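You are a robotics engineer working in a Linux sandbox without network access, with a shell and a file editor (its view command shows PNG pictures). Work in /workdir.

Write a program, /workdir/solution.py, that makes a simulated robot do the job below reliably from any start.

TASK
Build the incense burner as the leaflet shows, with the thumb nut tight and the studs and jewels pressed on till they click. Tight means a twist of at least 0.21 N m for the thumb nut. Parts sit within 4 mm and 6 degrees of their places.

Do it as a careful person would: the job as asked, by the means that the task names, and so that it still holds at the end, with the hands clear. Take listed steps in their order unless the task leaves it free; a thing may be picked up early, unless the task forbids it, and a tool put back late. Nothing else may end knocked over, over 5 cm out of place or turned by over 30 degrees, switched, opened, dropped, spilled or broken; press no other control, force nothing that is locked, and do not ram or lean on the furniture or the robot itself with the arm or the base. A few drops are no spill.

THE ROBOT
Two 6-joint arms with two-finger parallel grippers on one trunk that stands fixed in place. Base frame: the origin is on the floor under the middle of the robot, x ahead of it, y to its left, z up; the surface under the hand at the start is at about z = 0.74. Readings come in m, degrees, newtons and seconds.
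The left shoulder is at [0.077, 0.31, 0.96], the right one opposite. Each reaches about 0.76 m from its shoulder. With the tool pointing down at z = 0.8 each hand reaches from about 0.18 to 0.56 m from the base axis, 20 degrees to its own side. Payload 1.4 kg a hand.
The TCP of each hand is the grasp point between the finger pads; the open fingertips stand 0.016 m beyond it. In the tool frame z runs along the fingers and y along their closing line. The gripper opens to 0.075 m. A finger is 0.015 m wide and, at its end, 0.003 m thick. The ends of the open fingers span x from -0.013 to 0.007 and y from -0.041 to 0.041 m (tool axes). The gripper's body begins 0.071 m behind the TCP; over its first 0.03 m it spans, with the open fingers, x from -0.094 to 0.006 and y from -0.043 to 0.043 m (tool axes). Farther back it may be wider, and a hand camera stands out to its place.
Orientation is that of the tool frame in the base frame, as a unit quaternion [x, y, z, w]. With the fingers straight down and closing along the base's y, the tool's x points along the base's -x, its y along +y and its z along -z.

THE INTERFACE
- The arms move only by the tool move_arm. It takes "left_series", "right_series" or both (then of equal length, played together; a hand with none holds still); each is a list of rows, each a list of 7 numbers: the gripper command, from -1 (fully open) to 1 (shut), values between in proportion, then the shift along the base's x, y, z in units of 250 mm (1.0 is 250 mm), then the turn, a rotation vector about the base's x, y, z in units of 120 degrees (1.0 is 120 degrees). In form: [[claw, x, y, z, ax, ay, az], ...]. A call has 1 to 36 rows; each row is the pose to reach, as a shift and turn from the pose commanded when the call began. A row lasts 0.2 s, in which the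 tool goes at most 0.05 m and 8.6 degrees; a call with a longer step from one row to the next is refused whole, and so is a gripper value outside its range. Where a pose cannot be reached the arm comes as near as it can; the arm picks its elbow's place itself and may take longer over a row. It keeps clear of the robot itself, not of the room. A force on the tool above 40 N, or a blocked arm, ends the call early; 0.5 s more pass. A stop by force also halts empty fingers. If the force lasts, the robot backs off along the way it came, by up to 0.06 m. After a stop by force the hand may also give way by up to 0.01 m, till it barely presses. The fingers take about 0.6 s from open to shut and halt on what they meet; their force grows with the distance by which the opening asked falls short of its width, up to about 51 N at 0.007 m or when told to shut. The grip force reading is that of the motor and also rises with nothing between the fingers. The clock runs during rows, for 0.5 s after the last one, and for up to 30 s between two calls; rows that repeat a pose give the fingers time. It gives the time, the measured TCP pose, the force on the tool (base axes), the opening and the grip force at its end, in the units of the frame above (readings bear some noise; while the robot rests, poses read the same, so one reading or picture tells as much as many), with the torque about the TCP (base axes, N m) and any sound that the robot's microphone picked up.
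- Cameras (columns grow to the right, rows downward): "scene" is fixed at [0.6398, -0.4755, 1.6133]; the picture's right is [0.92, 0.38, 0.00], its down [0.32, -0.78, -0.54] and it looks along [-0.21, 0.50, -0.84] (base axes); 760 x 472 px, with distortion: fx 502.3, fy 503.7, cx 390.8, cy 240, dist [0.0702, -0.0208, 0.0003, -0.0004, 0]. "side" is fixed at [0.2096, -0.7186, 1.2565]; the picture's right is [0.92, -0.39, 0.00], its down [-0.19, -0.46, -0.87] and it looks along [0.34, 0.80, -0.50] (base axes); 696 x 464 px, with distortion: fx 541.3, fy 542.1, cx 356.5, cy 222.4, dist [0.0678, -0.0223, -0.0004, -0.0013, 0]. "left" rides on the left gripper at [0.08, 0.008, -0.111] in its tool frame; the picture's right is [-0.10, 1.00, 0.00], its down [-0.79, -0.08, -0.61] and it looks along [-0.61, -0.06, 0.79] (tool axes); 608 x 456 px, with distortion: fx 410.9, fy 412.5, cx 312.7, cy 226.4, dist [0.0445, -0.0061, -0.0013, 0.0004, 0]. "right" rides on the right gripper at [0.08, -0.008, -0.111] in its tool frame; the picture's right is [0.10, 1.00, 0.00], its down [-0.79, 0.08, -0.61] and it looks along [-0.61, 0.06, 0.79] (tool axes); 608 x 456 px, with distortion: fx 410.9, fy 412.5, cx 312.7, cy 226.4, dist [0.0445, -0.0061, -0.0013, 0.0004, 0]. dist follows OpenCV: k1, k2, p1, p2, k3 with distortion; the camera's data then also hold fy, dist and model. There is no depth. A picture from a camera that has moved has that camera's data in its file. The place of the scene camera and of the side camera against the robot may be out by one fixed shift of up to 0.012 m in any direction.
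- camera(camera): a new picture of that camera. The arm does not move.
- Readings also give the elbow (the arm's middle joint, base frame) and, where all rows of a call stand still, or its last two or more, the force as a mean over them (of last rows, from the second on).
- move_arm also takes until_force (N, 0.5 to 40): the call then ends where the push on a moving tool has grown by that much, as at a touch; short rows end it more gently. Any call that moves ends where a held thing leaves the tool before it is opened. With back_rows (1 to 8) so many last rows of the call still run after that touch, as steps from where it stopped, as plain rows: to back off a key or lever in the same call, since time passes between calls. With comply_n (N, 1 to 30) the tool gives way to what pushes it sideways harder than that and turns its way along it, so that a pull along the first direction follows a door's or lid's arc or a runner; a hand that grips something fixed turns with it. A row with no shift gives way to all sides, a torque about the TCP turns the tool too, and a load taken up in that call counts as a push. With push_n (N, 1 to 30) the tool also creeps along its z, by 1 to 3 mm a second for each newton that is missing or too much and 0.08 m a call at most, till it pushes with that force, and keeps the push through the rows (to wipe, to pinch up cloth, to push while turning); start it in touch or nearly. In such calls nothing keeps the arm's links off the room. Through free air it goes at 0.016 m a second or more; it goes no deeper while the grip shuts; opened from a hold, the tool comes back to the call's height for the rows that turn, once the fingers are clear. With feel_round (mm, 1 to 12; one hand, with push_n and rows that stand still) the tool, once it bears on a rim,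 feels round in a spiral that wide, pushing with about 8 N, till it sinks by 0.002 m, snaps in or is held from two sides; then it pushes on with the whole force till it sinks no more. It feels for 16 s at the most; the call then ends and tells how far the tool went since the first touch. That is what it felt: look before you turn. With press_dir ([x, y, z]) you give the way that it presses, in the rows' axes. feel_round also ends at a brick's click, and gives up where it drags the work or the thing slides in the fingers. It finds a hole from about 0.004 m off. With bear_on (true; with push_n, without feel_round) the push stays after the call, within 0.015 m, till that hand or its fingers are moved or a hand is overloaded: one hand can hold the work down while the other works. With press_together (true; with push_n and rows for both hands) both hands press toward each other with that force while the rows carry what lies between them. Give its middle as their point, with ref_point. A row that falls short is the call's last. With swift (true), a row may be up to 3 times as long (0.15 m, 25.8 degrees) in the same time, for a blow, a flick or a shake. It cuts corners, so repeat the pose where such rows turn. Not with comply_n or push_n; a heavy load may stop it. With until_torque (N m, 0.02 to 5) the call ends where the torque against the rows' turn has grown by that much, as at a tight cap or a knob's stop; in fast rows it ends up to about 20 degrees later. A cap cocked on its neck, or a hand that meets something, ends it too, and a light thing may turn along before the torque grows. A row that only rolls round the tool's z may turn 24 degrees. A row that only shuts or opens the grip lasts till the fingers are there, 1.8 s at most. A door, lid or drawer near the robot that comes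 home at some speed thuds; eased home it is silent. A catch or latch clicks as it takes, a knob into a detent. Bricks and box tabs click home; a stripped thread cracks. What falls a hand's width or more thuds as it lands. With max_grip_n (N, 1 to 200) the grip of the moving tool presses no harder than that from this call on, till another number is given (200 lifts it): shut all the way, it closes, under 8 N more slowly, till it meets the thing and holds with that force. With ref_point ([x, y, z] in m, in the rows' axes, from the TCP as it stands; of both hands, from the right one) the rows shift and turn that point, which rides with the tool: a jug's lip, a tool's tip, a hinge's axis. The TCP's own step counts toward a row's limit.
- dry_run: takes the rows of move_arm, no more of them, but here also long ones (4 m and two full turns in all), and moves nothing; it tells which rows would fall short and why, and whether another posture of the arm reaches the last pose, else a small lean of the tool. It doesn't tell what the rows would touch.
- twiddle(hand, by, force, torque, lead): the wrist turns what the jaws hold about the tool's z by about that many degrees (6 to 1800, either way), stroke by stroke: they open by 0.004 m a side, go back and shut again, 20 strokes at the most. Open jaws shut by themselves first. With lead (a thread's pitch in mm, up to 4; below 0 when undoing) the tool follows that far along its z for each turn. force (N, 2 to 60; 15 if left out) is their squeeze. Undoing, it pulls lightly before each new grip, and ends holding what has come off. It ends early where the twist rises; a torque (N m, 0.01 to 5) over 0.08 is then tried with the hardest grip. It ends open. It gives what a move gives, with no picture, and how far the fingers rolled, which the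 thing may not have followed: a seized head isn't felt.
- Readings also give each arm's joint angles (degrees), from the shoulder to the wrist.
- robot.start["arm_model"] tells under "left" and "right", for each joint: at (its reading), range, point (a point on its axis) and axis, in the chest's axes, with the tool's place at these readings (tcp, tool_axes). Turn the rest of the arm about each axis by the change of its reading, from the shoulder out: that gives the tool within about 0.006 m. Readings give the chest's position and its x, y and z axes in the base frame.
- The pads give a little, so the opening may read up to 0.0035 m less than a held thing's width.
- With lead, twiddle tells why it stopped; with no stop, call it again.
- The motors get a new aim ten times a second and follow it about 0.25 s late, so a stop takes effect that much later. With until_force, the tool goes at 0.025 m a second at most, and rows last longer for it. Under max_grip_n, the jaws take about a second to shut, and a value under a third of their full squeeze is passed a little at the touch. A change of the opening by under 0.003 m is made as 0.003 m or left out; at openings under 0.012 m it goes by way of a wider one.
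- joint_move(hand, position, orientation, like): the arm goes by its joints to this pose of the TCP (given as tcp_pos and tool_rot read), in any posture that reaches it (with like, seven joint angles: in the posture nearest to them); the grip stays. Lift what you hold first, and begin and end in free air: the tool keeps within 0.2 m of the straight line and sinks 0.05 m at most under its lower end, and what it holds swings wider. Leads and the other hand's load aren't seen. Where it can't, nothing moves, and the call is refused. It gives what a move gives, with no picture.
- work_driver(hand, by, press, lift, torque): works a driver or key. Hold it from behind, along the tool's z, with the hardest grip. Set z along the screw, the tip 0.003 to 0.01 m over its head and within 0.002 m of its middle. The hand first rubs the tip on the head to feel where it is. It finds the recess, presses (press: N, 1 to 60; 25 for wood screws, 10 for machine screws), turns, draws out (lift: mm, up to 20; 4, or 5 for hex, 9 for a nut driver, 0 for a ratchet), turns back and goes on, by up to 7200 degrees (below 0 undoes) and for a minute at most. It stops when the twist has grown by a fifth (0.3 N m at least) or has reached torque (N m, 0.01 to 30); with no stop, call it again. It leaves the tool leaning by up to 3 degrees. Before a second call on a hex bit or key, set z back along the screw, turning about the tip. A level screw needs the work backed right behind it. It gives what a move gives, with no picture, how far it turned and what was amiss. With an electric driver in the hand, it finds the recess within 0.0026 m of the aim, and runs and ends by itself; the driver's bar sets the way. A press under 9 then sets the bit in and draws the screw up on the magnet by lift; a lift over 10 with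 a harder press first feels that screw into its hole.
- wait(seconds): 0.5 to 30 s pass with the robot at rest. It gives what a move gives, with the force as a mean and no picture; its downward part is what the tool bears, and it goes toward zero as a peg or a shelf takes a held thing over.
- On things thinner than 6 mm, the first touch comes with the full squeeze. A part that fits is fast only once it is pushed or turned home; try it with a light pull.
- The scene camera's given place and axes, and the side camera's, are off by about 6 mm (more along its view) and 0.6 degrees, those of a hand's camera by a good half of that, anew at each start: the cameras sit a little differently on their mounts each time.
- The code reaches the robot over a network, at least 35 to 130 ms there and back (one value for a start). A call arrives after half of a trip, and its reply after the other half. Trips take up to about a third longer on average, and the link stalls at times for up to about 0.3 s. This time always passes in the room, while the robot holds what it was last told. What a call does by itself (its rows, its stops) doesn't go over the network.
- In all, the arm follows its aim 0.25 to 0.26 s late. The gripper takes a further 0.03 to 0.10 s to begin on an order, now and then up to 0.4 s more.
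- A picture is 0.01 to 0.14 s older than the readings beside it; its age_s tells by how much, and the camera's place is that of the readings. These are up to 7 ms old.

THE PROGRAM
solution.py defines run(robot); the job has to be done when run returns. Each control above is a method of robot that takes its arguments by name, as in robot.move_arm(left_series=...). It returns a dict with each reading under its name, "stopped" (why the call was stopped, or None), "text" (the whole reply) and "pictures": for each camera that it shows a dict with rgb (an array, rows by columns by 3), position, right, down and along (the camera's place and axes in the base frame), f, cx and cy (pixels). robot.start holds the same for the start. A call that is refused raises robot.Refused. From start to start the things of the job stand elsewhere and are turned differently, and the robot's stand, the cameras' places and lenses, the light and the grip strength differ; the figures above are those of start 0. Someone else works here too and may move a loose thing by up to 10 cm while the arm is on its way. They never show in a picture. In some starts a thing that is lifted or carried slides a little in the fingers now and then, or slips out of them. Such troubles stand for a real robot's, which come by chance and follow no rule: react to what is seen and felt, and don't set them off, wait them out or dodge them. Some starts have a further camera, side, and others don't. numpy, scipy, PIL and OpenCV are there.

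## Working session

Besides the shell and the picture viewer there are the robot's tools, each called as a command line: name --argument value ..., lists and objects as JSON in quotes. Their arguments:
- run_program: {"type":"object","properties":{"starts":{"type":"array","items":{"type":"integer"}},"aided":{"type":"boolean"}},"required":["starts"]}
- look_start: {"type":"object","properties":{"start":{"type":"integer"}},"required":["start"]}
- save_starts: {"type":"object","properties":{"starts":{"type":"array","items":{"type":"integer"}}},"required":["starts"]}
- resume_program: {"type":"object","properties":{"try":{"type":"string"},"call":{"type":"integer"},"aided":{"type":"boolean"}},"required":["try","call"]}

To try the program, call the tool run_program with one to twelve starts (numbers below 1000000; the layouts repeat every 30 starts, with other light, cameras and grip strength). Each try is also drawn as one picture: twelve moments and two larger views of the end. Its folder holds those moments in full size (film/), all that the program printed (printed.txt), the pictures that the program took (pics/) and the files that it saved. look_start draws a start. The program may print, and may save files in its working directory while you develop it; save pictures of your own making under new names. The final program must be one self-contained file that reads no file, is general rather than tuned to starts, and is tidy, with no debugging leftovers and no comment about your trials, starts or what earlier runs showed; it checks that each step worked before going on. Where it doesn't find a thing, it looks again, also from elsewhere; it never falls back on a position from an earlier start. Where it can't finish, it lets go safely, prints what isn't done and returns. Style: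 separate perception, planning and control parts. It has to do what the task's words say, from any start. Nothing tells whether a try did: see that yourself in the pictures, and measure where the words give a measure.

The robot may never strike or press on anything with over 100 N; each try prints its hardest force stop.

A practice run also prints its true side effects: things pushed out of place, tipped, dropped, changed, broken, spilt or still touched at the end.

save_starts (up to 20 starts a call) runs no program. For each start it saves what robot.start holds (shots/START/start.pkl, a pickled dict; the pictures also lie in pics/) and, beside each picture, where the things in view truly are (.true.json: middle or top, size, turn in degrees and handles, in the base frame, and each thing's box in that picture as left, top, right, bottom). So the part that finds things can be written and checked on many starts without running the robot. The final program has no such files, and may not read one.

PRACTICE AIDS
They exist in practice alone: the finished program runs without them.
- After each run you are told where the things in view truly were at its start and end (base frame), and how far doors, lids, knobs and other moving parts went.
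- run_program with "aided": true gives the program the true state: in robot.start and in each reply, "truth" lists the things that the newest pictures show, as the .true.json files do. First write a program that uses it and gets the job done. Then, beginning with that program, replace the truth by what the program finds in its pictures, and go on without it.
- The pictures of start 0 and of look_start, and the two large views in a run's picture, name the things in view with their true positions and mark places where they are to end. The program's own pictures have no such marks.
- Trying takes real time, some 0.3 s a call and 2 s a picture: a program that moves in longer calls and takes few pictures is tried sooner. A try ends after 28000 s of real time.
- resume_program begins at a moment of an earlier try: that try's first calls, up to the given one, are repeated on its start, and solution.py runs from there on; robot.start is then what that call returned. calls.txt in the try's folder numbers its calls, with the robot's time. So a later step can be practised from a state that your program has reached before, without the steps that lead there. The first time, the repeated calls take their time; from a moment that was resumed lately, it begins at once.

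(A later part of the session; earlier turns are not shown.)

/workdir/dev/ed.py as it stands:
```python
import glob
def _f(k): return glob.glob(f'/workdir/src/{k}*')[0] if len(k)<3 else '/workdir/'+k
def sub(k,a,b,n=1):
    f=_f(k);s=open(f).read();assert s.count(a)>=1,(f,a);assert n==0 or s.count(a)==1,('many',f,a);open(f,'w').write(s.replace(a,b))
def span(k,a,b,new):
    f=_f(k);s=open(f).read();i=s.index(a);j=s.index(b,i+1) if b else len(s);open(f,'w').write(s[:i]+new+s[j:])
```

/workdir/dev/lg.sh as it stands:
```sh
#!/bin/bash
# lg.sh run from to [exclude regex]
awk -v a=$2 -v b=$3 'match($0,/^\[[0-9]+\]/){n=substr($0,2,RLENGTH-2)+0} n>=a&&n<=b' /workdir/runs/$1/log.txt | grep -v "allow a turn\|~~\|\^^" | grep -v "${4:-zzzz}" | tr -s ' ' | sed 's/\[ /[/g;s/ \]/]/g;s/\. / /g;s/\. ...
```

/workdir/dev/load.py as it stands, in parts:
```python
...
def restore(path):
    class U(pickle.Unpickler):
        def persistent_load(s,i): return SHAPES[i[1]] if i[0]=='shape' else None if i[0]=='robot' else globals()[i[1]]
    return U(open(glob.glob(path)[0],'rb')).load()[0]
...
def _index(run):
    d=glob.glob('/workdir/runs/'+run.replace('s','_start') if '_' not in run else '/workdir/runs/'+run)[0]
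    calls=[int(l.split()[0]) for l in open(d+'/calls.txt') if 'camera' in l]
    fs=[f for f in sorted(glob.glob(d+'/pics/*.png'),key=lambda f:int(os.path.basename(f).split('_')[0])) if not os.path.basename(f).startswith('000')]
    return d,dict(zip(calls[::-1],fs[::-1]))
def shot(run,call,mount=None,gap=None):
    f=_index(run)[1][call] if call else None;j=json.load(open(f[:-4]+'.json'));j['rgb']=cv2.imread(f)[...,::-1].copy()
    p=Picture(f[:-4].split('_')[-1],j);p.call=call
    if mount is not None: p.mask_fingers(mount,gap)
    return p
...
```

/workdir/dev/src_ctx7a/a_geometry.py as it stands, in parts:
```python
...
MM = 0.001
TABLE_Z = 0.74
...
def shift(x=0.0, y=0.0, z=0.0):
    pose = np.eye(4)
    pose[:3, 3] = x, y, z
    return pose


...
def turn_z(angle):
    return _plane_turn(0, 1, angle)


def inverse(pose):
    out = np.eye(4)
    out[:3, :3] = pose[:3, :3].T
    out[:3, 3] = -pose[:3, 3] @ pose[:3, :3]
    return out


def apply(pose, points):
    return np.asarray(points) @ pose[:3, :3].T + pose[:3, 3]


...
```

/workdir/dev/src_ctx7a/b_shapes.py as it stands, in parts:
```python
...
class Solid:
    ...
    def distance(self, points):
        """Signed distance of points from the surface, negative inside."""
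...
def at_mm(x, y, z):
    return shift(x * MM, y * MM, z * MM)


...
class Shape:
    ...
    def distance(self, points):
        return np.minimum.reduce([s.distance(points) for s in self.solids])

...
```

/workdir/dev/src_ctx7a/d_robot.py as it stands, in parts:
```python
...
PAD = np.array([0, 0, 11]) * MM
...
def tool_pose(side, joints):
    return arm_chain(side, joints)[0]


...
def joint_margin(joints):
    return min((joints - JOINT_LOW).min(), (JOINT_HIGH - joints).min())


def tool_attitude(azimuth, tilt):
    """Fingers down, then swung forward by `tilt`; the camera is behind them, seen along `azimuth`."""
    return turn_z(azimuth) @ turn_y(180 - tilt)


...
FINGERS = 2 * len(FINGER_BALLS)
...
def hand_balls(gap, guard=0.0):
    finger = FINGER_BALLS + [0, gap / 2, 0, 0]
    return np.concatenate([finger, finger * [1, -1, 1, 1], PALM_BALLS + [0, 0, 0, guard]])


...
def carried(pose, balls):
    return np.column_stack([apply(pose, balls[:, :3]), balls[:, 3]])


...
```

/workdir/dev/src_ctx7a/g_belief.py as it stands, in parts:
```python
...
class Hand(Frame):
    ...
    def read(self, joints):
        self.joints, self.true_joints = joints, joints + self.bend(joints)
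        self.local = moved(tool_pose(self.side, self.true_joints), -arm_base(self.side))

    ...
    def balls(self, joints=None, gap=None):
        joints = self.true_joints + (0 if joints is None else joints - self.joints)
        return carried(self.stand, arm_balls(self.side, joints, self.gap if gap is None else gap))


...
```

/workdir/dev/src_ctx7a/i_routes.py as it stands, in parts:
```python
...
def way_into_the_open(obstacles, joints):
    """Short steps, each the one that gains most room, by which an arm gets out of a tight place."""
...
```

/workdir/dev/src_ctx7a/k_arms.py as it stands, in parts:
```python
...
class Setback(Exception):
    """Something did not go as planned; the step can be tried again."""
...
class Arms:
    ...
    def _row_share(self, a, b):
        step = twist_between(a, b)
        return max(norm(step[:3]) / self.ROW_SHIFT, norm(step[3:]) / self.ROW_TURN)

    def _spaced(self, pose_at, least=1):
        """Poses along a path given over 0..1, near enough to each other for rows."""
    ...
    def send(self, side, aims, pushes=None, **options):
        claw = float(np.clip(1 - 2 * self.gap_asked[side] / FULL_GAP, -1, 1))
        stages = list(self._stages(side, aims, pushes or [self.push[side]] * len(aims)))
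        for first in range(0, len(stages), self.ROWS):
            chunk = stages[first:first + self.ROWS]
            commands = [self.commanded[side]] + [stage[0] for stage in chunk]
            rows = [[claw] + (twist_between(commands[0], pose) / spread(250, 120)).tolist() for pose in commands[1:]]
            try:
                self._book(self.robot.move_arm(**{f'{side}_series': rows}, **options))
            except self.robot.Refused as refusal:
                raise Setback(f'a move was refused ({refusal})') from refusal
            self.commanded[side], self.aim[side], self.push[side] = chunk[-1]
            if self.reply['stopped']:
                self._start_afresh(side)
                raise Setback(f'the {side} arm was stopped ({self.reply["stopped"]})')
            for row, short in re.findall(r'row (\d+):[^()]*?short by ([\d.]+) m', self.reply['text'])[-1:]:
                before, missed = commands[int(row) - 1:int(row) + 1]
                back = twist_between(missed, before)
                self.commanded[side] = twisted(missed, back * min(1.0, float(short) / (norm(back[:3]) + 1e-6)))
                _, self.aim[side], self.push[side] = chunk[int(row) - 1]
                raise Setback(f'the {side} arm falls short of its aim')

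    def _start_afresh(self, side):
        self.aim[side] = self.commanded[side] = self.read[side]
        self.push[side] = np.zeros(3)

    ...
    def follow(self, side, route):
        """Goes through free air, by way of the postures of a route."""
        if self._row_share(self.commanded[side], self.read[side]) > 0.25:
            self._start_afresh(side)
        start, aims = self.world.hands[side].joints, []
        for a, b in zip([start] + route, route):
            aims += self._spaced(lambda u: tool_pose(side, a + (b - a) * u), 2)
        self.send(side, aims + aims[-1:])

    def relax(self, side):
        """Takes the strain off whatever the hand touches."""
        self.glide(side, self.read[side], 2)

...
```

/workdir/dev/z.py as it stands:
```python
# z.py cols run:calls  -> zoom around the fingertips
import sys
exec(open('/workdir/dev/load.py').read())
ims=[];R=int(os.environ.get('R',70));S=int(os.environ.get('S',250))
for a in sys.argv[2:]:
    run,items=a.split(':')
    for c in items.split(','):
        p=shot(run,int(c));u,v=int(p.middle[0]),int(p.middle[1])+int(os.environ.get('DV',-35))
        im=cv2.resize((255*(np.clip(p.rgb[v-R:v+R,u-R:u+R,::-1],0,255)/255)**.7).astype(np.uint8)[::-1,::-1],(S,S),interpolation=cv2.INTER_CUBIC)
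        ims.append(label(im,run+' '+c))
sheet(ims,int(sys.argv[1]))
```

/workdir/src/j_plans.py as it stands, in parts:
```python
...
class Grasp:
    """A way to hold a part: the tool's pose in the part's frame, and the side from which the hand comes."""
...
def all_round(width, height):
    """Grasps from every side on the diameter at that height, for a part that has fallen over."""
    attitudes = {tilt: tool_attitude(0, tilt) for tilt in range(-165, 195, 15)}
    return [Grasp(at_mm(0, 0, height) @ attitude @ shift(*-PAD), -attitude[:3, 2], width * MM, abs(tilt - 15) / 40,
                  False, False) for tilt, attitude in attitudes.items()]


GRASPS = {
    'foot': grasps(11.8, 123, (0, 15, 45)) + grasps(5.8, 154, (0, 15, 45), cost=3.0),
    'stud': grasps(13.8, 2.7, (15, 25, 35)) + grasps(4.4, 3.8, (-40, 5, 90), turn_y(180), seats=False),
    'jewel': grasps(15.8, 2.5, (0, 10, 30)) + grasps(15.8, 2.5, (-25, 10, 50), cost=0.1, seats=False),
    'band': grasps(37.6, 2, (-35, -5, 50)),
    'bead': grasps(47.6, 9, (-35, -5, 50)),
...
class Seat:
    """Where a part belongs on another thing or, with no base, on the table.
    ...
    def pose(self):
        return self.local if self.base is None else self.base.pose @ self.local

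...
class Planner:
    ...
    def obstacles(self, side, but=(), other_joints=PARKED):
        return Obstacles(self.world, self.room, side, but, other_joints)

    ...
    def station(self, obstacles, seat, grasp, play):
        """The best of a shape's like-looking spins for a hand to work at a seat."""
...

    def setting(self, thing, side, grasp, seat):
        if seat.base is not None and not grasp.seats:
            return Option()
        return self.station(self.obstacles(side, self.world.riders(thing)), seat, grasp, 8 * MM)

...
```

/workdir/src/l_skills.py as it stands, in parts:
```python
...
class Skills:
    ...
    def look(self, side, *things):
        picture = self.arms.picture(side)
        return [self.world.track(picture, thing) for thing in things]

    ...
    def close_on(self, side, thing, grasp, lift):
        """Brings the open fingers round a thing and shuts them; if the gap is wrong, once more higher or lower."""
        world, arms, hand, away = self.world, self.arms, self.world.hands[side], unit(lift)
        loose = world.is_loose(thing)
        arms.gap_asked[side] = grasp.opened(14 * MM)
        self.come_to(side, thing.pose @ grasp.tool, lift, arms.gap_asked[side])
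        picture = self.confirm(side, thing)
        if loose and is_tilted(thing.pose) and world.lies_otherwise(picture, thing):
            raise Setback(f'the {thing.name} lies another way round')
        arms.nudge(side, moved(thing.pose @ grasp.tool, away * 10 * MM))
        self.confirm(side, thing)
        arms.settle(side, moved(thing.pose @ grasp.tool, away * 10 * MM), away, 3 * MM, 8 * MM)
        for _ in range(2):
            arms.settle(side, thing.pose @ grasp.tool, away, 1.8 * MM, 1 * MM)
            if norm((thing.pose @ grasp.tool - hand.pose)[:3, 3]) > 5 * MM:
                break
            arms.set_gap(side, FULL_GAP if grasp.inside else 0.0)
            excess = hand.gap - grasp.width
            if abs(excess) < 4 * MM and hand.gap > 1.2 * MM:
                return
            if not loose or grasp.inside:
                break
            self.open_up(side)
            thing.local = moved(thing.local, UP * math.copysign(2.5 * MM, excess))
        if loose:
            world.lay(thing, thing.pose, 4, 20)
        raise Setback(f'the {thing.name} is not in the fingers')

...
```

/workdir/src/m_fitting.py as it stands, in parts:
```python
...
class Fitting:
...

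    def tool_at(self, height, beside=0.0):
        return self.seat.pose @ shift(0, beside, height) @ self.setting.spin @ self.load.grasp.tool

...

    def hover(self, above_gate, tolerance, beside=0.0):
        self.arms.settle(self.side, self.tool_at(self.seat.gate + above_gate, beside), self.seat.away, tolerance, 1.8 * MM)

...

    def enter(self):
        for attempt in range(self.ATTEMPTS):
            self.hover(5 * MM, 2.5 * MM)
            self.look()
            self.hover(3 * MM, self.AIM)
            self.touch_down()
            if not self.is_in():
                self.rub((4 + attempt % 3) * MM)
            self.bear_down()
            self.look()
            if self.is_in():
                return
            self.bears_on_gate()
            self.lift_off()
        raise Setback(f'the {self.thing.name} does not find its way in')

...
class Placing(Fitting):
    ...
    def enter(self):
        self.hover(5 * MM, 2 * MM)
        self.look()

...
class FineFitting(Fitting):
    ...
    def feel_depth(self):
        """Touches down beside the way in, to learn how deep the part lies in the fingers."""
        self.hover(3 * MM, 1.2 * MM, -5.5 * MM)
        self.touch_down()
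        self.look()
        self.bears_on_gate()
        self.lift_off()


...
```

View /workdir/dev/v.png

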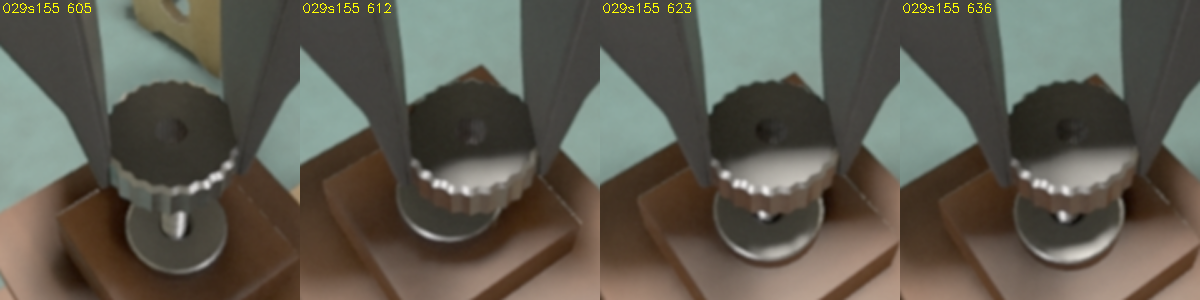

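```bash
cd /workdir && sed -n 692,705p runs/029_start156/calls.txt | cut -c1-200; grep -h "TEXT" runs/029_start156/log.txt | awk -F'[][]' '$2>690 && $2<712' | cut -c1-330; python - <<'E'
import pickle,numpy as np
np.set_printoptions(precision=1,suppress=True,linewidth=200)
s=pickle.load(open('/workdir/runs/029_start156/shots.pkl','rb'))
for c in sorted(s):
    if 685<c<712: print(c,s[c]['left'][0])
E
grep -h "out of reach" runs/02[6-9]*/log.txt | sed 's/.*can: //' | cut -c1-150 | head -30
```

```text
692 1097.1 s move_arm
693 1097.2 s camera
694 1099.0 s move_arm
695 1099.1 s camera
696 1100.4 s move_arm
697 1100.5 s camera
698 1100.7 s camera
699 1105.1 s move_arm
700 1105.9 s move_arm
701 1106.8 s move_arm
702 1108.8 s move_arm
703 1111.3 s move_arm
704 1115.4 s move_arm
705 1115.5 s camera
[696]    TEXT move_arm None ['left hand out of reach, approached as far as the arm can: row 1 (row 1: joint 4 at its end (1 is at the shoulder); short by 0.01 m and 1.0 degrees)']
[699]    TEXT move_arm None ["left hand out of reach, approached as far as the arm can: row 18 (row 18: the arm would meet the robot's body; short by 0.024 m and 3.0 degrees)"]
[700]    TEXT move_arm None ["left hand out of reach, approached as far as the arm can: row 1 (row 1: the arm would meet the robot's body; short by 0.013 m and 2.0 degrees)"]
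[701]    TEXT move_arm None ["left hand out of reach, approached as far as the arm can: row 1 (row 1: the arm would meet the robot's body; short by 0.014 m and 1.0 degrees)"]
[702]    TEXT move_arm stopped in row 7 (left hand): the force on the tool passed its limit at 44 N (the readings are from after the stop); the commanded pose is now the measured one ['stopped in row 7 (left hand): the force on the tool passed its limit at 44 N (the readings are from after the stop); the commanded pose is now th
686 [  7.7  73.6  26.7  78.2   0.4 110.8]
688 [  7.6  70.8  41.5  65.9   1.2 111.5]
693 [  7.3  71.1  42.5  64.3   1.5 111.7]
695 [  7.4  73.2  28.7  77.    0.7 111.8]
697 [  7.4  76.3  16.7  85.5   0.2 111.9]
698 [  7.4  76.3  16.7  85.5   0.2 111.9]
705 [-32.1  38.   62.   81.5   0.8 -33.1]
707 [ -29.2   19.3   91.7   66.8   -5.5 -113.3]
row 4 (row 4: the arm would meet the robot's body; short by 0.005 m and 1.0 degrees)"]
[107] ## SETBACK the left arm was stopped (out of reach)
row 3 (row 3: the arm would meet the robot's body; short by 0.019 m and 4.0 degrees)"]
[247] ## SETBACK the right arm was stopped (out of reach)
row 1 (row 1: the arm would meet the robot's body; short by 0.007 m and 0.0 degrees)"]
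[248] ## SETBACK the right arm was stopped (out of reach)
row 1 (row 1: the arm would meet the robot's body; short by 0.008 m and 0.0 degrees)"]
[249] ## SETBACK the right arm was stopped (out of reach)
row 1 (row 1: the arm would meet the robot's body; short by 0.008 m and 0.0 degrees)"]
[250] ## SETBACK the right arm was stopped (out of reach)
row 1 (row 1: the arm would meet the robot's body; short by 0.008 m and 0.0 degrees)"]
[251] ## SETBACK the right arm was stopped (out of reach)
[251] ## SETBACK could not fit 4 more jewel: the right arm was stopped (out of reach)
row 1 (row 1: the arm would meet the robot's body; short by 0.008 m and 0.0 degrees)"]
[252] ## SETBACK the right arm was stopped (out of reach)
row 1 (row 1: the arm would meet the robot's body; short by 0.008 m and 0.0 degrees)"]
[253] ## SETBACK the right arm was stopped (out of reach)
row 1 (row 1: the arm would meet the robot's body; short by 0.008 m and 0.0 degrees)"]
[254] ## SETBACK the right arm was stopped (out of reach)
row 1 (row 1: the arm would meet the robot's body; short by 0.008 m and 0.0 degrees)"]
[255] ## SETBACK the right arm was stopped (out of reach)
row 1 (row 1: the arm would meet the robot's body; short by 0.008 m and 0.0 degrees)"]
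[256] ## SETBACK the right arm was stopped (out of reach)
row 1 (row 1: the arm would meet the robot's body; short by 0.008 m and 0.0 degrees)"]
[257] ## SETBACK the right arm was stopped (out of reach)
[257] ## SETBACK could not fit 1 more band: the right arm was stopped (out of reach)
row 1 (row 1: the arm would meet the robot's body; short by 0.008 m and 0.0 degrees)"]
[258] ## SETBACK the right arm was stopped (out of reach)
row 1 (row 1: the arm would meet the robot's body; short by 0.008 m and 0.0 degrees)"]
[259] ## SETBACK the right arm was stopped (out of reach)
```

```bash
cd /workdir && sed -n 86,140p src/i_routes.py; grep -n "JOINT_LOW\|JOINT_HIGH" src/*.py | cut -c1-170; sed -n '/^def joint_margin/,/^def arm_jac/p' src/d_robot.py | head -50; for a in "150 294 299" "156 72 78" "152 774 780" "154 138 145"; do set -- $a; echo "-- $1"; N=9 W=170 dev/lg.sh 029_start$1 $2 $3 "fit \(right\|left\)\|lean"; done
```

```text
def way_into_the_open(obstacles, joints):
    """Short steps, each the one that gains most room, by which an arm gets out of a tight place."""
    way = [joints]
    while len(way) < 6 and obstacles.clearance(way[-1]) < 0.04:
        pose = obstacles.hand.pose_at(way[-1])
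        steps = [way[-1] + step * 0.025 / joint_distance(0, step) for step in np.concatenate([np.eye(6), -np.eye(6)])]
        steps += [obstacles.hand.joints_for(moved(pose, step * 0.025)) for step in np.concatenate([np.eye(3), -np.eye(3)])]
        best = max([way[-1]] + [step for step in steps if step is not None and joint_margin(step) > 0], key=obstacles.clearance)
        if best is way[-1]:
            break
        way.append(best)
    return way[1:]


def ways_up(obstacles, joints):
    """Ways, as lists of postures, on which a route may leave a posture or, backwards, arrive at it."""
    hand, ways = obstacles.hand, [[]]
    escape = way_into_the_open(obstacles, joints)
    for before, height in [([], 0.04), ([], 0.09), (escape, 0.0), (escape, 0.12), (escape, 0.22)]:
        pose = hand.pose_at((before or [joints])[-1])
        inward = unit((arm_base(hand.side) - pose[:3, 3]) * [1, 1, 0])
        raised = [hand.joints_for(moved(pose, (UP + inward * back) * height), 2) for back in (0, 0.3, 0.6, 1.0, 1.6)]
        ways += [before + [posture] for posture in raised if posture is not None][:1]
    return ways


def plan_route(obstacles, goal):
    """Postures to pass through on a clear way to the goal, or None; a roomy way is preferred."""
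    start = obstacles.hand.joints
    ends = [(joints, obstacles.clearance(joints) - 3 * MM) for joints in (start, goal)]

    @functools.cache
    def passable(a, b, margin):
        postures = np.linspace(a, b, int(joint_distance(np.array(a), np.array(b)) / 0.018) + 3)[1:]
        return all(obstacles.clearance(joints) > min(margin, *(gap + 9 * margin * joint_distance(end, joints) for end, gap in ends))
                   for joints in postures)

    def length(route):
        return sum(joint_distance(a, b) + 0.03 for a, b in zip(route, route[1:]))

    if passable(tuple(start), tuple(goal), 0.022):
        return [goal]
    drawn_in = [[np.concatenate([end[:1], bent, [0, end[5]]]) for end in (start, goal)]
                for bent in ((15, 85, 55), (-5, 90, 70), (-15, 110, 70), (-10, 100, 10))]
    routes = sorted(([start] + up + over + down[::-1] + [goal]
                     for up, down in itertools.product(ways_up(obstacles, start), ways_up(obstacles, goal))
                     for over in [[]] + drawn_in + [[(a + b) / 2] for a, b in drawn_in]), key=length)
    return next((route[1:] for margin in (0.022, 0.008) for route in routes
                 if all(passable(tuple(a), tuple(b), margin) for a, b in zip(route, route[1:]))), None)


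src/d_robot.py:13:JOINT_LOW = np.array([-100.0, -60, 22, -88, -80, -118])
src/d_robot.py:14:JOINT_HIGH = np.array([100.0, 118, 172, 88, 80, 118])
src/d_robot.py:88:    return min((joints - JOINT_LOW).min(), (JOINT_HIGH - joints).min())
src/j_plans.py:155:            margins = np.minimum(joints - JOINT_LOW, JOINT_HIGH - joints)
def joint_margin(joints):
    return min((joints - JOINT_LOW).min(), (JOINT_HIGH - joints).min())


def tool_attitude(azimuth, tilt):
    """Fingers down, then swung forward by `tilt`; the camera is behind them, seen along `azimuth`."""
    return turn_z(azimuth) @ turn_y(180 - tilt)


def leaning(side, joints, force):
    """The joints' aim with which the pads, kept where `joints` bring them, push with a force."""
    pad = tool_pose(side, joints)[:3, :3] @ PAD
    torques = arm_jacobian(side, joints).T @ np.concatenate([force, np.cross(pad, force)])
    return joints + np.degrees(torques / JOINT_STIFFNESS) + JOINT_SAG * torques


def gravity_torques(side, joints):
    tool, points, axes = arm_chain(side, joints)
    centres = np.array([points[0], (points[1] + points[2]) / 2, (points[2] + points[3]) / 2, points[4],
                        apply(tool, [-0.044, 0, -0.136]), apply(tool, [-0.024, 0, -0.076])])
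    weights = np.outer(LINK_MASSES, -9.81 * UP)
    return np.array([axes[j] @ np.cross(centres[j:] - points[j], weights[j:]).sum(0) for j in range(6)])


def _finger_balls():
    balls = []
    for z, back in ((14.8, -4.5), (11, -8), (6.5, -12), (1, -16.5), (-6, -22), (-15, -28), (-27, -36), (-43, -46),
                    (-59, -54)):
        radius = np.interp(-z, [-16, 11, 43, 59], [1.3, 3.75, 10.3, 12])
        count = math.ceil((6.4 - radius - back) / (1.3 * radius + 2)) + 1
        balls += [(x, radius, z, radius) for x in np.linspace(6.4 - radius, back, count)]
    return np.array(balls) * MM


# The hand as balls (x, y, z, radius): one finger, then its rail, motor, and camera on its stalk.
FINGER_BALLS = _finger_balls()
FINGERS = 2 * len(FINGER_BALLS)
PALM_BALLS = np.array([(x, y, -87, 17) for x in (-10, -33, -56, -79) for y in (-33, -11, 11, 33)]
                      + [(-44, 0, z, 35) for z in (-125, -160)]
                      + [(12, 0, -148, 11), (34, 0, -141, 11), (56, 0, -134, 11), (86, 0, -121, 28)]) * MM


def hand_balls(gap, guard=0.0):
    finger = FINGER_BALLS + [0, gap / 2, 0, 0]
    return np.concatenate([finger, finger * [1, -1, 1, 1], PALM_BALLS + [0, 0, 0, guard]])


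def link_balls(points, axes):
    """Balls round the elbow, the forearm, the wrist and the motor that stands out from it."""
    centres = np.concatenate([np.linspace(points[2], points[3], 6), np.linspace(points[3], points[4], 3)[1:],
-- 150
[294] ## move stud left cost 7.0 tilt 0 [638 -28 749] to [328 44 760] passes
[298] ## SETBACK a pose is out of the left arm's reach
[298] ## move stud right cost 7.1 tilt 0 [645 -28 749] to [327 44 760] passes
-- 156
[73] gap l 21.8 -> 21.8 0.0
[75] ## move stud left cost 5.3 tilt 15 [497 -181 749] to [437 4 760] passes
[77] ## SETBACK a pose is out of the left arm's reach
[77] ## move stud right cost 4.9 tilt 10 [497 -181 749] to [437 4 760] passes
-- 152
[777] fit scene foot n315 sup 0.60 surprise 3.6 [4.7 0.3 -0 0 0 0.8]
[777] fit scene foot n332 sup 0.61 surprise 1.2 [6 -0.4 0 0.1 -0 1.5]
[777] look jewel AT [6.9 6.8 -7.2 3.2 1.9 0] F [-2.1, -0.3, 5.3]
[779] sink jewel AT [2.4 1.4 7.8 2.1 1 0] F [2.2, 0.9, -0.4]
[779] ## SETBACK a pose is out of the right arm's reach
[780] ## move foot left cost 0.6 tilt 15 [410 41 822] to [380 40 740] 
-- 154
[139] nudge l [-7 7.7 27.4] -> [3.6 -2.2 5.8 -0.5 -1.3 -0.3] F [-0.8, 1.7, 0.9]
[141] nudge l [4.4 -3.7 5.9] -> [4.6 -5.1 5.8 -0.8 -1.2 -0] F [-1.9, 0.9, 3.8]
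[142] nudge l [4.6 -5.1 5.8] -> [4.6 -5.2 5.7 -0.9 -1 0.1] F [-2.5, 0.2, 4.5]
[143] nudge l [4.6 -5.2 5.7] -> [5.7 -5.3 4.9 -1 -1.3 0] F [-3.3, 1.3, 6.6]
[144] ## SETBACK the left arm was stopped (stopped in row 3 (left hand): the arm was blocked; the commanded pose is now the measured one)
[145] ## move stud left cost 6.2 tilt -15 [351 195 749] to [447 33 760] passes
```

```bash
cd /workdir && PYTHONPATH=dev python - <<'E'
from ed import *
sub('k',r"""re.findall(r'row (\d+):[^()]*?short by ([\d.]+) m', """,r"""re.findall(r'row (\d+):.*?short by ([\d.]+) m', """)
sub('k','''            aims += self._spaced(lambda u: tool_pose(side, a + (b - a) * u), 2)
        self.send(side, aims + aims[-1:])
''','''            aims += self._spaced(lambda u: tool_pose(side, a + (b - a) * u), 2)
        self.send(side, aims + aims[-1:])
        if self._row_share(self.commanded[side], self.read[side]) > 1.2:
            self._start_afresh(side)
            raise Setback(f'the {side} arm has not arrived')
''')
sub('i','''def way_into_the_open(obstacles, joints):
    """Short steps, each the one that gains most room, by which an arm gets out of a tight place."""''','''def way_into_the_open(obstacles, joints, margin):
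    """Short steps, each the one that gains most room, by which an arm gets out of a tight place."""''')
sub('i','''        best = max([way[-1]] + [step for step in steps if step is not None and joint_margin(step) > 0], key=obstacles.clearance)
''','''        steps = [step for step in steps if step is not None and joint_margin(step) > margin]
        best = max([way[-1]] + steps, key=obstacles.clearance)
''')
sub('i','''    escape = way_into_the_open(obstacles, joints)
''','''    margin = np.clip(joint_margin(joints) - 0.5, 2, 12)
    escape = way_into_the_open(obstacles, joints, margin)
''')
sub('i','* height), 2) for back','* height), margin) for back')
sub('m','''    def tool_at(self, height, beside=0.0):
        return self.seat.pose @ shift(0, beside, height) @''','''    def tool_at(self, height, beside=(0, 0)):
        return self.seat.pose @ shift(*beside, height) @''')
sub('m','def hover(self, above_gate, tolerance, beside=0.0):','def hover(self, above_gate, tolerance, beside=(0, 0)):')
sub('m','self.hover(3 * MM, 1.2 * MM, -5.5 * MM)','self.hover(3 * MM, 1.2 * MM, (0, -5.5 * MM))')
sub('m','''    def enter(self):
        for attempt in range(self.ATTEMPTS):
            self.hover(5 * MM, 2.5 * MM)
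            self.look()
            self.hover(3 * MM, self.AIM)
''','''    def enter(self):
        """Tries where the way in is seen, and then round about that place."""
        for attempt in range(self.ATTEMPTS):
            self.hover(5 * MM, 2.5 * MM)
            self.look()
            self.hover(3 * MM, self.AIM, turn_z(144 * attempt)[:2, 0] * 1.3 * MM * (attempt > 1))
''')
E
for a in "150 272 294" "156 196 225" "152 187 195"; do set -- $a; echo "-- $1"; N=16 W=110 dev/lg.sh 029_start$1 $2 $3 "fit .* foot\|lean" | awk '!(/fit / && seen[$1$3$4]++)'; done
```

```text
-- 150
[273] fit left stud n160 sup 0.73 surprise 1.2 [-0.1 2 0.3 0.2 2.3 1.6]
[274] nudge l [-7.7 -4.3 28] -> [0.5 -3.3 2.2 -0.5 -0.3 -0.5] F [7.8, -2.7, -1.4]
[275] fit left stud n164 sup 0.68 surprise 3.0 [-1.2 -1.2 1.9 -0.2 0.1 0.1]
[276] nudge l [-1 -3.1 10] -> [1.1 0.3 5.6 -0.2 -0.3 -0.2] F [-0.2, -0.5, 2.2]
[277] nudge l [1.1 0.3 5.6] -> [1 0.3 5.5 -0.1 -0.1 -0] F [-2.5, 1.3, 2.0]
[278] nudge l [1 0.3 5.5] -> [1.2 0.3 5.4 -0.1 -0.1 -0] F [-5.8, 3.3, 5.2]
[279] nudge l [1.2 0.3 5.4] -> [0.9 -0.1 5.1 -0.2 0 -0.1] F [-2.1, 2.3, 5.6]
[279] ## SETBACK the stud is not in the fingers
[280] ## move stud right cost 9.3 tilt 25 [637 -28 749] to [328 44 760] passes
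[284] fit right stud n169 sup 0.83 surprise 1.0 [-1.1 -0.5 -3.2 -0.4 -2 -1.4]
[285] nudge r [0.6 -16.9 25.4] -> [2.9 3.2 5.9 0.9 -0.9 0.5] F [0.3, -0.2, 1.4]
[286] fit right stud n171 sup 0.83 surprise 0.8 [0.6 -0.4 -0.1 -0 0.3 0.2]
[287] nudge r [2.2 3.5 6] -> [1.9 2.4 5.2 0.5 -0.8 0] F [-1.3, -0.2, 2.3]
[288] nudge r [1.9 2.4 5.2] -> [2.4 2.3 4.5 0.4 -0.6 0.1] F [-3.3, -0.1, 1.6]
[289] nudge r [2.4 2.3 4.5] -> [2.5 2.1 4.3 0.1 -0.3 -0.1] F [-1.7, -0.1, 3.2]
-- 156
[197] fit left stud n150 sup 0.73 surprise 1.1 [0.7 0 -2.6 0.4 0.5 -0.4]
[198] nudge l [-3.7 9.4 24.8] -> [-0.7 -1.2 0.3 0.2 -0.2 0.2] F [-1.1, 1.0, 0.7]
[199] fit left stud n159 sup 0.79 surprise 1.1 [-0.3 0.3 0.9 -0.1 0.4 -0.2]
[200] nudge l [-2.1 2.1 8.6] -> [1.7 -0.7 7.7 -0.1 -0.4 -0] F [-2.5, 0.7, 2.9]
[201] nudge l [1.7 -0.7 7.7] -> [1.8 -0.8 7.4 -0.1 -0.6 0] F [-0.9, -0.4, 5.3]
[202] nudge l [1.8 -0.8 7.4] -> [2 -0.8 6.9 -0.1 -0.6 0.1] F [-4.6, 1.7, 5.8]
[203] nudge l [2 -0.8 6.9] -> [2 -0.4 6.5 -0.1 -0.3 0] F [-3.5, 2.5, 7.4]
[203] ## SETBACK the stud is not in the fingers
[204] ## move stud right cost 2.0 tilt 0 [695 -200 746] to [320 120 760] 
[208] fit right stud n137 sup 0.53 surprise 2.3 [2.7 3.2 -2.1 0 0.1 -4.2]
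[209] nudge r [-5.4 -17.1 26.5] -> [-0.2 -1.2 2.5 -0.1 -0.3 0.4] F [-2.3, -0.1, 1.3]
[210] fit right stud n126 sup 0.52 surprise 1.3 [-1.8 -0.4 0.4 -0 -0.1 -0.3]
[211] nudge r [-0.2 -5.6 10.8] -> [2.7 -3.5 9.3 0.4 -0.5 -0.6] F [-4.5, -0.9, 4.4]
[212] nudge r [2.7 -3.5 9.3] -> [2.9 -2.4 8.7 -0.2 -0.5 -0.7] F [-7.7, -1.9, 5.3]
-- 152
[187] nudge r [0.5 0.1 1.1] -> [0 -0.2 -1.1 -0.1 0.2 -0.1] F [0.2, -0.1, -0.4]
[188] nudge r [0 -0.2 -1.1] -> [-0.3 -0.3 -0.9 -0.2 0.3 -0.2] F [-1.0, -0.7, -0.1]
[189] gap r 0.0 -> 11.3 51.3
[190] gap r 18.4 -> 18.2 0.0
[191] nudge r [-0.3 -0.1 -3.4] -> [-1.6 -0.7 -4.3 -0.2 0.2 0.1] F [1.3, 0.5, -0.4]
[192] nudge r [-1.6 -0.7 -4.3] -> [0.3 -0.1 0 -0.1 -0 0] F [-0.2, -0.4, -0.5]
[193] gap r 0.0 -> 10.3 50.4
[194] gap r 18.4 -> 18.5 0.1
[194] ## SETBACK the stud is not in the fingers
[195] ## move stud left cost 6.4 tilt 10 [414 270 749] to [425 -17 760] passes
```

```bash
cd /workdir && grep "fit right stud" runs/029_start152/log.txt | awk -F'[][]' '$2>178 && $2<260{printf "%s ",$2}'; R=60 DV=-45 S=300 python dev/z.py 4 029s150:273,275,284,286 029s156:197,199,210 029s152:184 029s154:138,140
```

```text
181 183 211 213 219 224 228 234 243 251 253 255 Traceback (most recent call last):
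  File "/workdir/dev/z.py", line 8, in <module>
    p=shot(run,int(c));u,v=int(p.middle[0]),int(p.middle[1])+int(os.environ.get('DV',-35))
  File "<string>", line 47, in shot
KeyError: 184
```

View /workdir/dev/v.png

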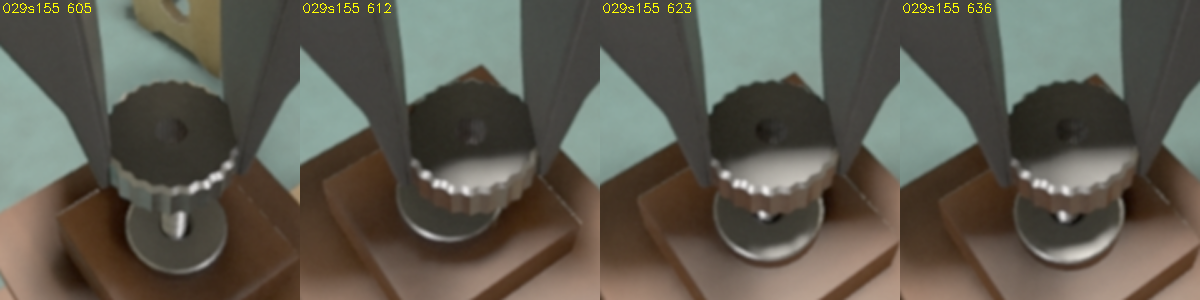

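```bash
cd /workdir && python - <<'E'
s=open('dev/z.py').read()
s=s.replace("        p=shot(run,int(c));u,v","""        for d in (0,-1,1,-2,2,-3,3,-4,4,-5,5):
            try: p=shot(run,int(c)+d);c=str(int(c)+d);break
            except KeyError: pass
        u,v""")
open('dev/z.py','w').write(s)
E
R=150 DV=-10 S=290 python dev/z.py 4 029s150:275,286 029s156:199,210 029s152:183,255 029s154:138,140
```

```text
(no output)
```

View /workdir/dev/v.png

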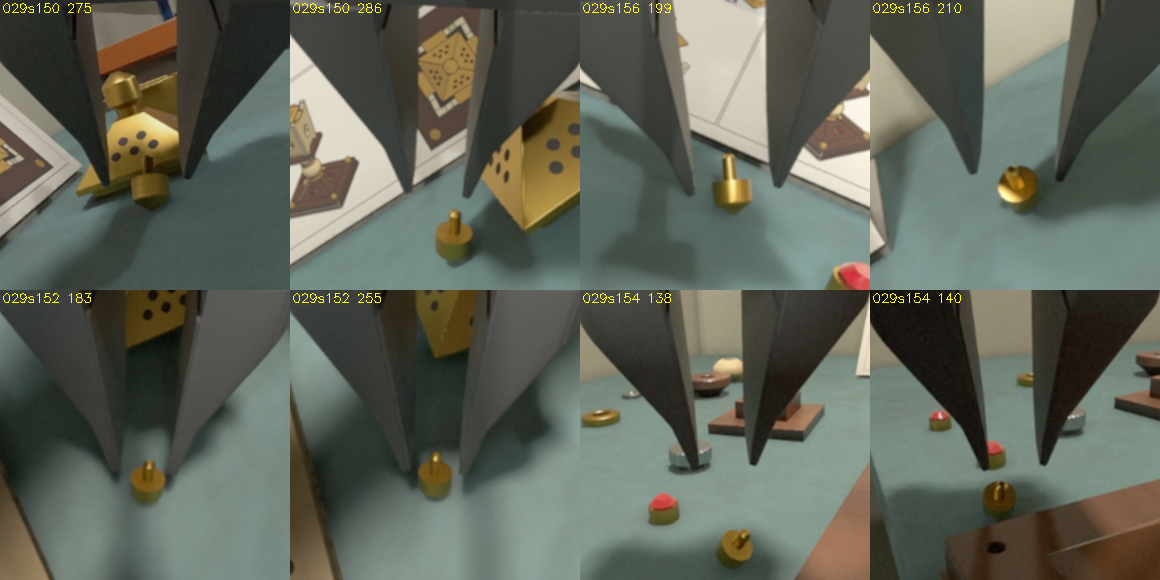

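```bash
cd /workdir && sed -n 1,50p dev/load.py | cut -c1-190; grep -n "moves" dev/hooks.py | cut -c1-260
```

```text
import glob,pickle,time,sys
for f in sorted(glob.glob('/workdir/src/*.py')): exec(compile(open(f).read(),f,'exec'))
np.set_printoptions(precision=2,suppress=True,linewidth=200)
def entries(run):
    for t,c,r,l in pickle.load(open(f'/workdir/runs/{run}/log.pkl','rb')):
        p=Picture(c,r['pictures'][c]);p.raw=r['pictures'][c]['rgb'];p.tag=t;p.l=l;p.run=run
        if c in SIDES:
            p.tool=pose_from_reading(l[c+'_tcp_pos'],l[c+'_tool_rot']);p.q=joints_from_reading(c,l[c+'_joint angles'])
            p.mask_fingers(inverse(p.tool)@p.nominal,l[c+'_finger_gap'])
        yield p
def draw(p,pix,sc=3,pad=12,size=None,cols=None):
    lo=np.maximum(pix.min(0)-pad,0).astype(int);hi=np.minimum(pix.max(0)+pad,[p.width,p.height]).astype(int)
    if size: sc=size/max(hi-lo)
    im=(255*(np.clip(p.rgb[lo[1]:hi[1],lo[0]:hi[0],::-1],0,255)/255.)**.65).astype(np.uint8)
    im=cv2.resize(im,None,fx=sc,fy=sc,interpolation=cv2.INTER_CUBIC)
    for i,u in enumerate((pix-lo+.5)*sc-.5): cv2.circle(im,(int(u[0]*16),int(u[1]*16)),14,(0,255,0) if cols is None or cols[i] else (0,0,255),-1,cv2.LINE_AA,4)
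    return im
def sheet(ims,cols,out='/workdir/dev/v.png'):
    h=max(i.shape[0] for i in ims); w=max(i.shape[1] for i in ims)
    ims=[cv2.copyMakeBorder(i,0,h-i.shape[0],0,w-i.shape[1],0) for i in ims]
    while len(ims)%cols: ims.append(np.zeros_like(ims[0]))
    cv2.imwrite(out,np.vstack([np.hstack(ims[i:i+cols]) for i in range(0,len(ims),cols)]))
def label(im,t): cv2.putText(im,t,(2,12),0,.42,(0,255,255),1);return im
RUNS6=['006_start%d'%s for s in (0,1,3,7,9,17,21,44)]
exec(open('/workdir/dev/dims.py').read())
def viewer(p,shape):
    def at(T):
        m=shape.outline(inverse(T)[:3,3]);k=p.shows(apply(T,m[0]));return [c[k] for c in m]
    return at
def true_pose(t):
    n=NAMES[t['name']];c=t['centre']
    return shift(c[0],c[1],c[2]-t['size'][2]/2 if abs(c[2]-t['size'][2]/2-.74)>.002 else .74)@turn_z(t['yaw'])
def cam_prior(p,cam,T,sd=spread(4,2.5),own=spread(1,1)):
    L=lever(T[:3,3]-p.tool[:3,3]);C=L@np.diag(sd**2)@L.T+np.diag(own**2);A=twist_axes(cam[:3,:3].T);return A@C@A.T
def restore(path):
    class U(pickle.Unpickler):
        def persistent_load(s,i): return SHAPES[i[1]] if i[0]=='shape' else None if i[0]=='robot' else globals()[i[1]]
    return U(open(glob.glob(path)[0],'rb')).load()[0]
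import json,functools
@functools.cache
def _index(run):
    d=glob.glob('/workdir/runs/'+run.replace('s','_start') if '_' not in run else '/workdir/runs/'+run)[0]
    calls=[int(l.split()[0]) for l in open(d+'/calls.txt') if 'camera' in l]
    fs=[f for f in sorted(glob.glob(d+'/pics/*.png'),key=lambda f:int(os.path.basename(f).split('_')[0])) if not os.path.basename(f).startswith('000')]
    return d,dict(zip(calls[::-1],fs[::-1]))
def shot(run,call,mount=None,gap=None):
    f=_index(run)[1][call] if call else None;j=json.load(open(f[:-4]+'.json'));j['rgb']=cv2.imread(f)[...,::-1].copy()
    p=Picture(f[:-4].split('_')[-1],j);p.call=call
    if mount is not None: p.mask_fingers(mount,gap)
    return p
6:_S=dict(call=0,pic=0,moves=[])
31:    finally: _S['moves'].append((side,a0,r0,aims[-1],s.read[side],len(aims),sys._getframe(2).f_code.co_name,s.reply[side+'_force']))
102:    log('cpu %.0f'%time.process_time());pickle.dump(_S['moves'],open('moves.pkl','wb'));pickle.dump(_S.get('shots'),open('shots.pkl','wb'));pickle.dump(_S.get('fits'),open('fits.pkl','wb'))
```

```bash
cd /workdir && sed -n '/^def link_balls/,$p' src/d_robot.py; cat > dev/t19.py <<'E'
# t19.py run:call:side ... nearest things to each part of the arm at a picture
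import sys
exec(open('/workdir/dev/load.py').read())
names=['finger']*FINGERS+['rail']*16+['motor']*2+['stalk']*3+['camera']+[f'link{i}' for i in range(30)]
for a in sys.argv[1:]:
    run,call,side=a.split(':');call=int(call);d=_index(run)[0]
    cp=[f for f in sorted(glob.glob(d+'/cp/*')) if int(os.path.basename(f)[:4])>=call][0]
    job=restore(cp);job=job[0] if isinstance(job,tuple) else job;w=job.world;h=w.hands[side]
    q,g=pickle.load(open(d+'/shots.pkl','rb'))[call][side];h.gap=g;h.read(q);B=h.balls()
    print(a,os.path.basename(cp),q.round(),'tcp',(h.pose[:3,3]/MM).round(),'front',job.planner.room.front,job.planner.room.leaflet)
    out=[(t.shape.distance(apply(inverse(t.pose),B[:,:3]))-B[:,3],t.name) for t in w.things]+[(job.planner.room.distance(B[:,:3])-B[:,3],'room'),(B[:,2]-B[:,3]-TABLE_Z,'table')]
    print('   ',[(n,names[g.argmin()],round(g.min()/MM)) for g,n in sorted(out,key=lambda o:o[0].min())[:5]],'nonfinger table',names[FINGERS+(B[FINGERS:,2]-B[FINGERS:,3]).argmin()],round(((B[FINGERS:,2]-B[FINGERS:,3]).min()-TABLE_Z)/MM))
E
python dev/t19.py 029s150:275:left 029s150:286:right 029s156:199:left 029s156:210:right 029s154:140:left
```

```text
def link_balls(points, axes):
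    """Balls round the elbow, the forearm, the wrist and the motor that stands out from it."""
    centres = np.concatenate([np.linspace(points[2], points[3], 6), np.linspace(points[3], points[4], 3)[1:],
                              [points[4] + 0.055 * axes[4]]])
    return np.column_stack([centres, np.full(len(centres), 0.045)])


def carried(pose, balls):
    return np.column_stack([apply(pose, balls[:, :3]), balls[:, 3]])


def arm_balls(side, joints, gap):
    tool, points, axes = arm_chain(side, joints)
    return np.concatenate([carried(tool, hand_balls(gap)), link_balls(points, axes)])


def body_distance(points):
    """From the robot's platform and shoulders."""
    (x, y, z), base = points.T, arm_base('left')
    platform = np.hypot(np.maximum(x - 0.146, 0), np.maximum(np.abs(z - 0.835) - 0.025, 0))
    shoulders = np.maximum(np.hypot(x - base[0], np.abs(y) - base[1]), z - base[2]) - 0.045
    return np.minimum(platform, shoulders)


def body_room(side, joints, gap):
    """How much nearer to its own body the robot would let an arm's aim come."""
    balls = arm_balls(side, joints, gap)
    return (body_distance(balls[:, :3]) - balls[:, 3]).min() - BODY_GUARD


029s150:275:left 0280_stud_t432.6.pkl [-26.  75.  45.  20. -20.  40.] tcp [631. -24. 764.] front 0.7010000000000005 (np.float64(-0.12999999999999956), np.float64(0.36000000000000054))
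    [('table', 'finger', 5), ('stud', 'finger', 6), ('capital', 'camera', 17), ('room', 'finger', 50), ('lid', 'finger', 50)] nonfinger table camera 22
029s150:286:right 0294_stud_t454.1.pkl [18. 67. 58. 14. 19. 39.] tcp [633. -43. 782.] front 0.7010000000000005 (np.float64(-0.12999999999999956), np.float64(0.36000000000000054))
    [('stud', 'finger', 8), ('table', 'finger', 22), ('lid', 'finger', 26), ('stud', 'camera', 59), ('room', 'finger', 62)] nonfinger table camera 71
029s156:199:left 0204_stud_t342.1.pkl [-24.  68.  56.  15.  12. -52.] tcp [642.  39. 764.] front 0.7100000000000005 (np.float64(-0.1699999999999996), np.float64(0.3200000000000005))
    [('table', 'finger', 2), ('stud', 'finger', 7), ('jewel', 'finger', 33), ('band', 'finger', 37), ('lid', 'camera', 45)] nonfinger table camera 43
029s156:210:right 0214_stud_t359.5.pkl [ 5. 69. 56. 12.  8. 36.] tcp [ 685. -206.  765.] front 0.7100000000000005 (np.float64(-0.1699999999999996), np.float64(0.3200000000000005))
    [('table', 'finger', 3), ('stud', 'finger', 7), ('body', 'camera', 9), ('room', 'finger', 19), ('liner', 'rail', 70)] nonfinger table camera 50
029s154:140:left 0145_stud_t245.9.pkl [ -33.   30.  118.   43.   34. -108.] tcp [351. 180. 783.] front 0.7700000000000006 (np.float64(-0.19999999999999962), np.float64(0.2900000000000005))
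    [('foot', 'link8', -9), ('stud', 'finger', 10), ('table', 'finger', 26), ('jewel', 'finger', 58), ('stud', 'finger', 81)] nonfinger table camera 64
```

```bash
cd /workdir && PYTHONPATH=dev python - <<'E'
from ed import *
span('j','    attitudes = {tilt: tool_attitude','\n\nGRASPS','''    attitudes = {tilt: tool_attitude(0, tilt) for tilt in range(-165, 195, 15)}
    return [Grasp(at_mm(0, 0, height) @ attitude @ shift(*-PAD) @ at_mm(0, 0, -back), -attitude[:3, 2], width * MM,
                  abs(tilt - 15) / 40 + back / 3, False, False) for tilt, attitude in attitudes.items() for back in (0, 3)]
''')
sub('j','''    def setting(self, thing, side, grasp, seat):''','''    def can_take(self, thing, side, grasp):
        lying = Seat(thing.name, None, thing.pose, 15 * MM, spins=[np.eye(4)])
        return bool(self.station(self.obstacles(side, [thing]), lying, grasp, 8 * MM))

    def setting(self, thing, side, grasp, seat):''')
sub('l','''            raise Setback(f'the {thing.name} lies another way round')
''','''            raise Setback(f'the {thing.name} lies another way round')
        if loose and not self.planner.can_take(thing, side, grasp):
            raise Setback(f'the {thing.name} cannot be taken as planned')
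''')
E
python - <<'E'
exec(open('/workdir/dev/load.py').read())
for n in ('washer','band','jewel'):
    print(n,[round(((b:=carried(g.tool,hand_balls(g.width)[:FINGERS]))[:,2]-b[:,3]).min()/MM,1) for g in GRASPS[n]])
E
grep "##\|look grate\|look liner" runs/029_start156/log.txt | tail -22 | tr -s ' '| cut -c1-110;  grep "fit .* grate n" runs/029_start156/log.txt | tail -8 | tr -s ' '| cut -c1-110
```

```text
washer [np.float64(0.4), np.float64(0.4), np.float64(0.3), np.float64(0.2), np.float64(0.7), np.float64(1.7), np.float64(1.8), np.float64(1.9), np.float64(2.0), np.float64(2.0), np.float64(2.1), np.float64(2.1), np.float64(2.1), np.float64(2.1), np.float64(2.1), np.float64(2.0)]
band [np.float64(1.4), np.float64(1.3), np.float64(1.2), np.float64(1.2), np.float64(1.1), np.float64(1.0), np.float64(1.5), np.float64(2.5), np.float64(2.6), np.float64(2.7), np.float64(2.8), np.float64(2.8), np.float64(2.9), np.float64(2.9), np.float64(2.9), np.float64(2.9), np.float64(2.9), np.float64(2.8)]
jewel [np.float64(3.0), np.float64(3.1), np.float64(3.2), np.float64(3.3), np.float64(3.3), np.float64(3.4), np.float64(3.4), np.float64(1.7), np.float64(1.7), np.float64(1.6), np.float64(1.5), np.float64(2.0), np.float64(3.0), np.float64(3.1), np.float64(3.2), np.float64(3.3), np.float64(3.3), np.float64(3.4), np.float64(3.4), np.float64(3.4), np.float64(3.4), np.float64(3.4), np.float64(3.3)]
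[888] ## square left -6.1
[909] ## SQUARED 0.2
[909] ## move body right cost 0.4 tilt 25 [ 601. -110. 789.] to [380. 67. 869.] 
[919] ## fit body right cost 0.2 tilt 25 [ 48. 29. 74. 55. -14. 44.]
[937] ## DONE body [-0.1 0.7 -0.1 0.2 -0.1 0. ] cpu 165
[937] ## move liner right cost 0.8 tilt 35 [ 589. -373. 758.] to [381. 70. 925.] 
[948] ## fit liner right cost 0.3 tilt 35 [ 44. 31. 72. 48. 24. -42.]
[951] look liner AT [ 1.1 -4.5 52.3 -0.3 0.3 -0.4] F [0.6, 0.6, -0.4]
[955] look liner AT [ 0.5 0.7 4.3 0.3 0.3 -0.2] F [0.6, 0.5, -0.7]
[958] look liner AT [-0.9 0.7 -5.5 0. 0. 0.4] F [0.4, 0.5, -0.9]
[961] ## DONE liner [-1.6 1. -0.5 -0.1 0.1 0.1] cpu 168
[961] ## move grate right cost 1.2 tilt 30 [ 299. -248. 750.] to [377. 73. 928.] 
[971] ## fit grate right cost 0.2 tilt 30 [51. 31. 73. 45. -3. 2.]
[974] look grate AT [-1.2 0.1 29.1 0.6 -0.2 -0. ] F [-1.5, -2.1, -1.4]
[977] look grate AT [ 0.3 0.6 3.7 0.2 -0.1 0. ] F [0.9, 0.4, -1.1]
[983] look grate AT [ 0. -1.2 -22.2 -0.2 0.2 -0. ] F [0.5, -0.2, 0.8]
[986] look grate AT [ 0.6 -0.6 -23.4 -0.1 0.2 0. ] F [-0.9, -2.2, -1.1]
[989] ## DONE grate [ 1.8 1. -0.1 -0.8 0.7 0. ] cpu 171
[989] ## move lid left cost 0.3 tilt 25 [464. -70. 767.] to [377. 74. 954.] 
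[1000] ## fit lid left cost 0.0 tilt 25 [-35. 10. 88. 55. -5. 10.]
[1016] ## DONE lid [-0.5 0.6 1. 0.2 0.6 -0.2] cpu 175
[1016] ## ALL DONE
[974] fit right grate n154 sup 0.56 surprise 2.0 [-0.9 -0.8 0.2 2.4 -2.1 0. ]
[977] fit right grate n153 sup 0.63 surprise 1.7 [-0.4 -0.3 0.5 -0.1 0.1 0. ]
[977] fit right grate n162 sup 0.65 surprise 1.9 [-1.6 -1.6 1.5 -0.6 0.4 0. ]
[983] fit right grate n20 sup 0.56 surprise 3.2 [-0.1 -0.2 -0.8 0.1 -0.1 -0. ]
[983] fit right grate n22 sup 0.71 surprise 1.1 [ 0.9 0.4 -0.9 1.2 -3.8 0. ]
[986] fit right grate n21 sup 0.58 surprise 2.7 [-0.3 -0.1 -0.6 0.1 -0.1 -0. ]
[986] fit right grate n25 sup 0.62 surprise 1.7 [-1.2 -0.4 -0.2 -1.5 5.6 -0. ]
[989] fit right grate n88 sup 0.59 surprise 3.2 [-1.3 -1.5 -0.2 1. -0.8 -0. ]
```

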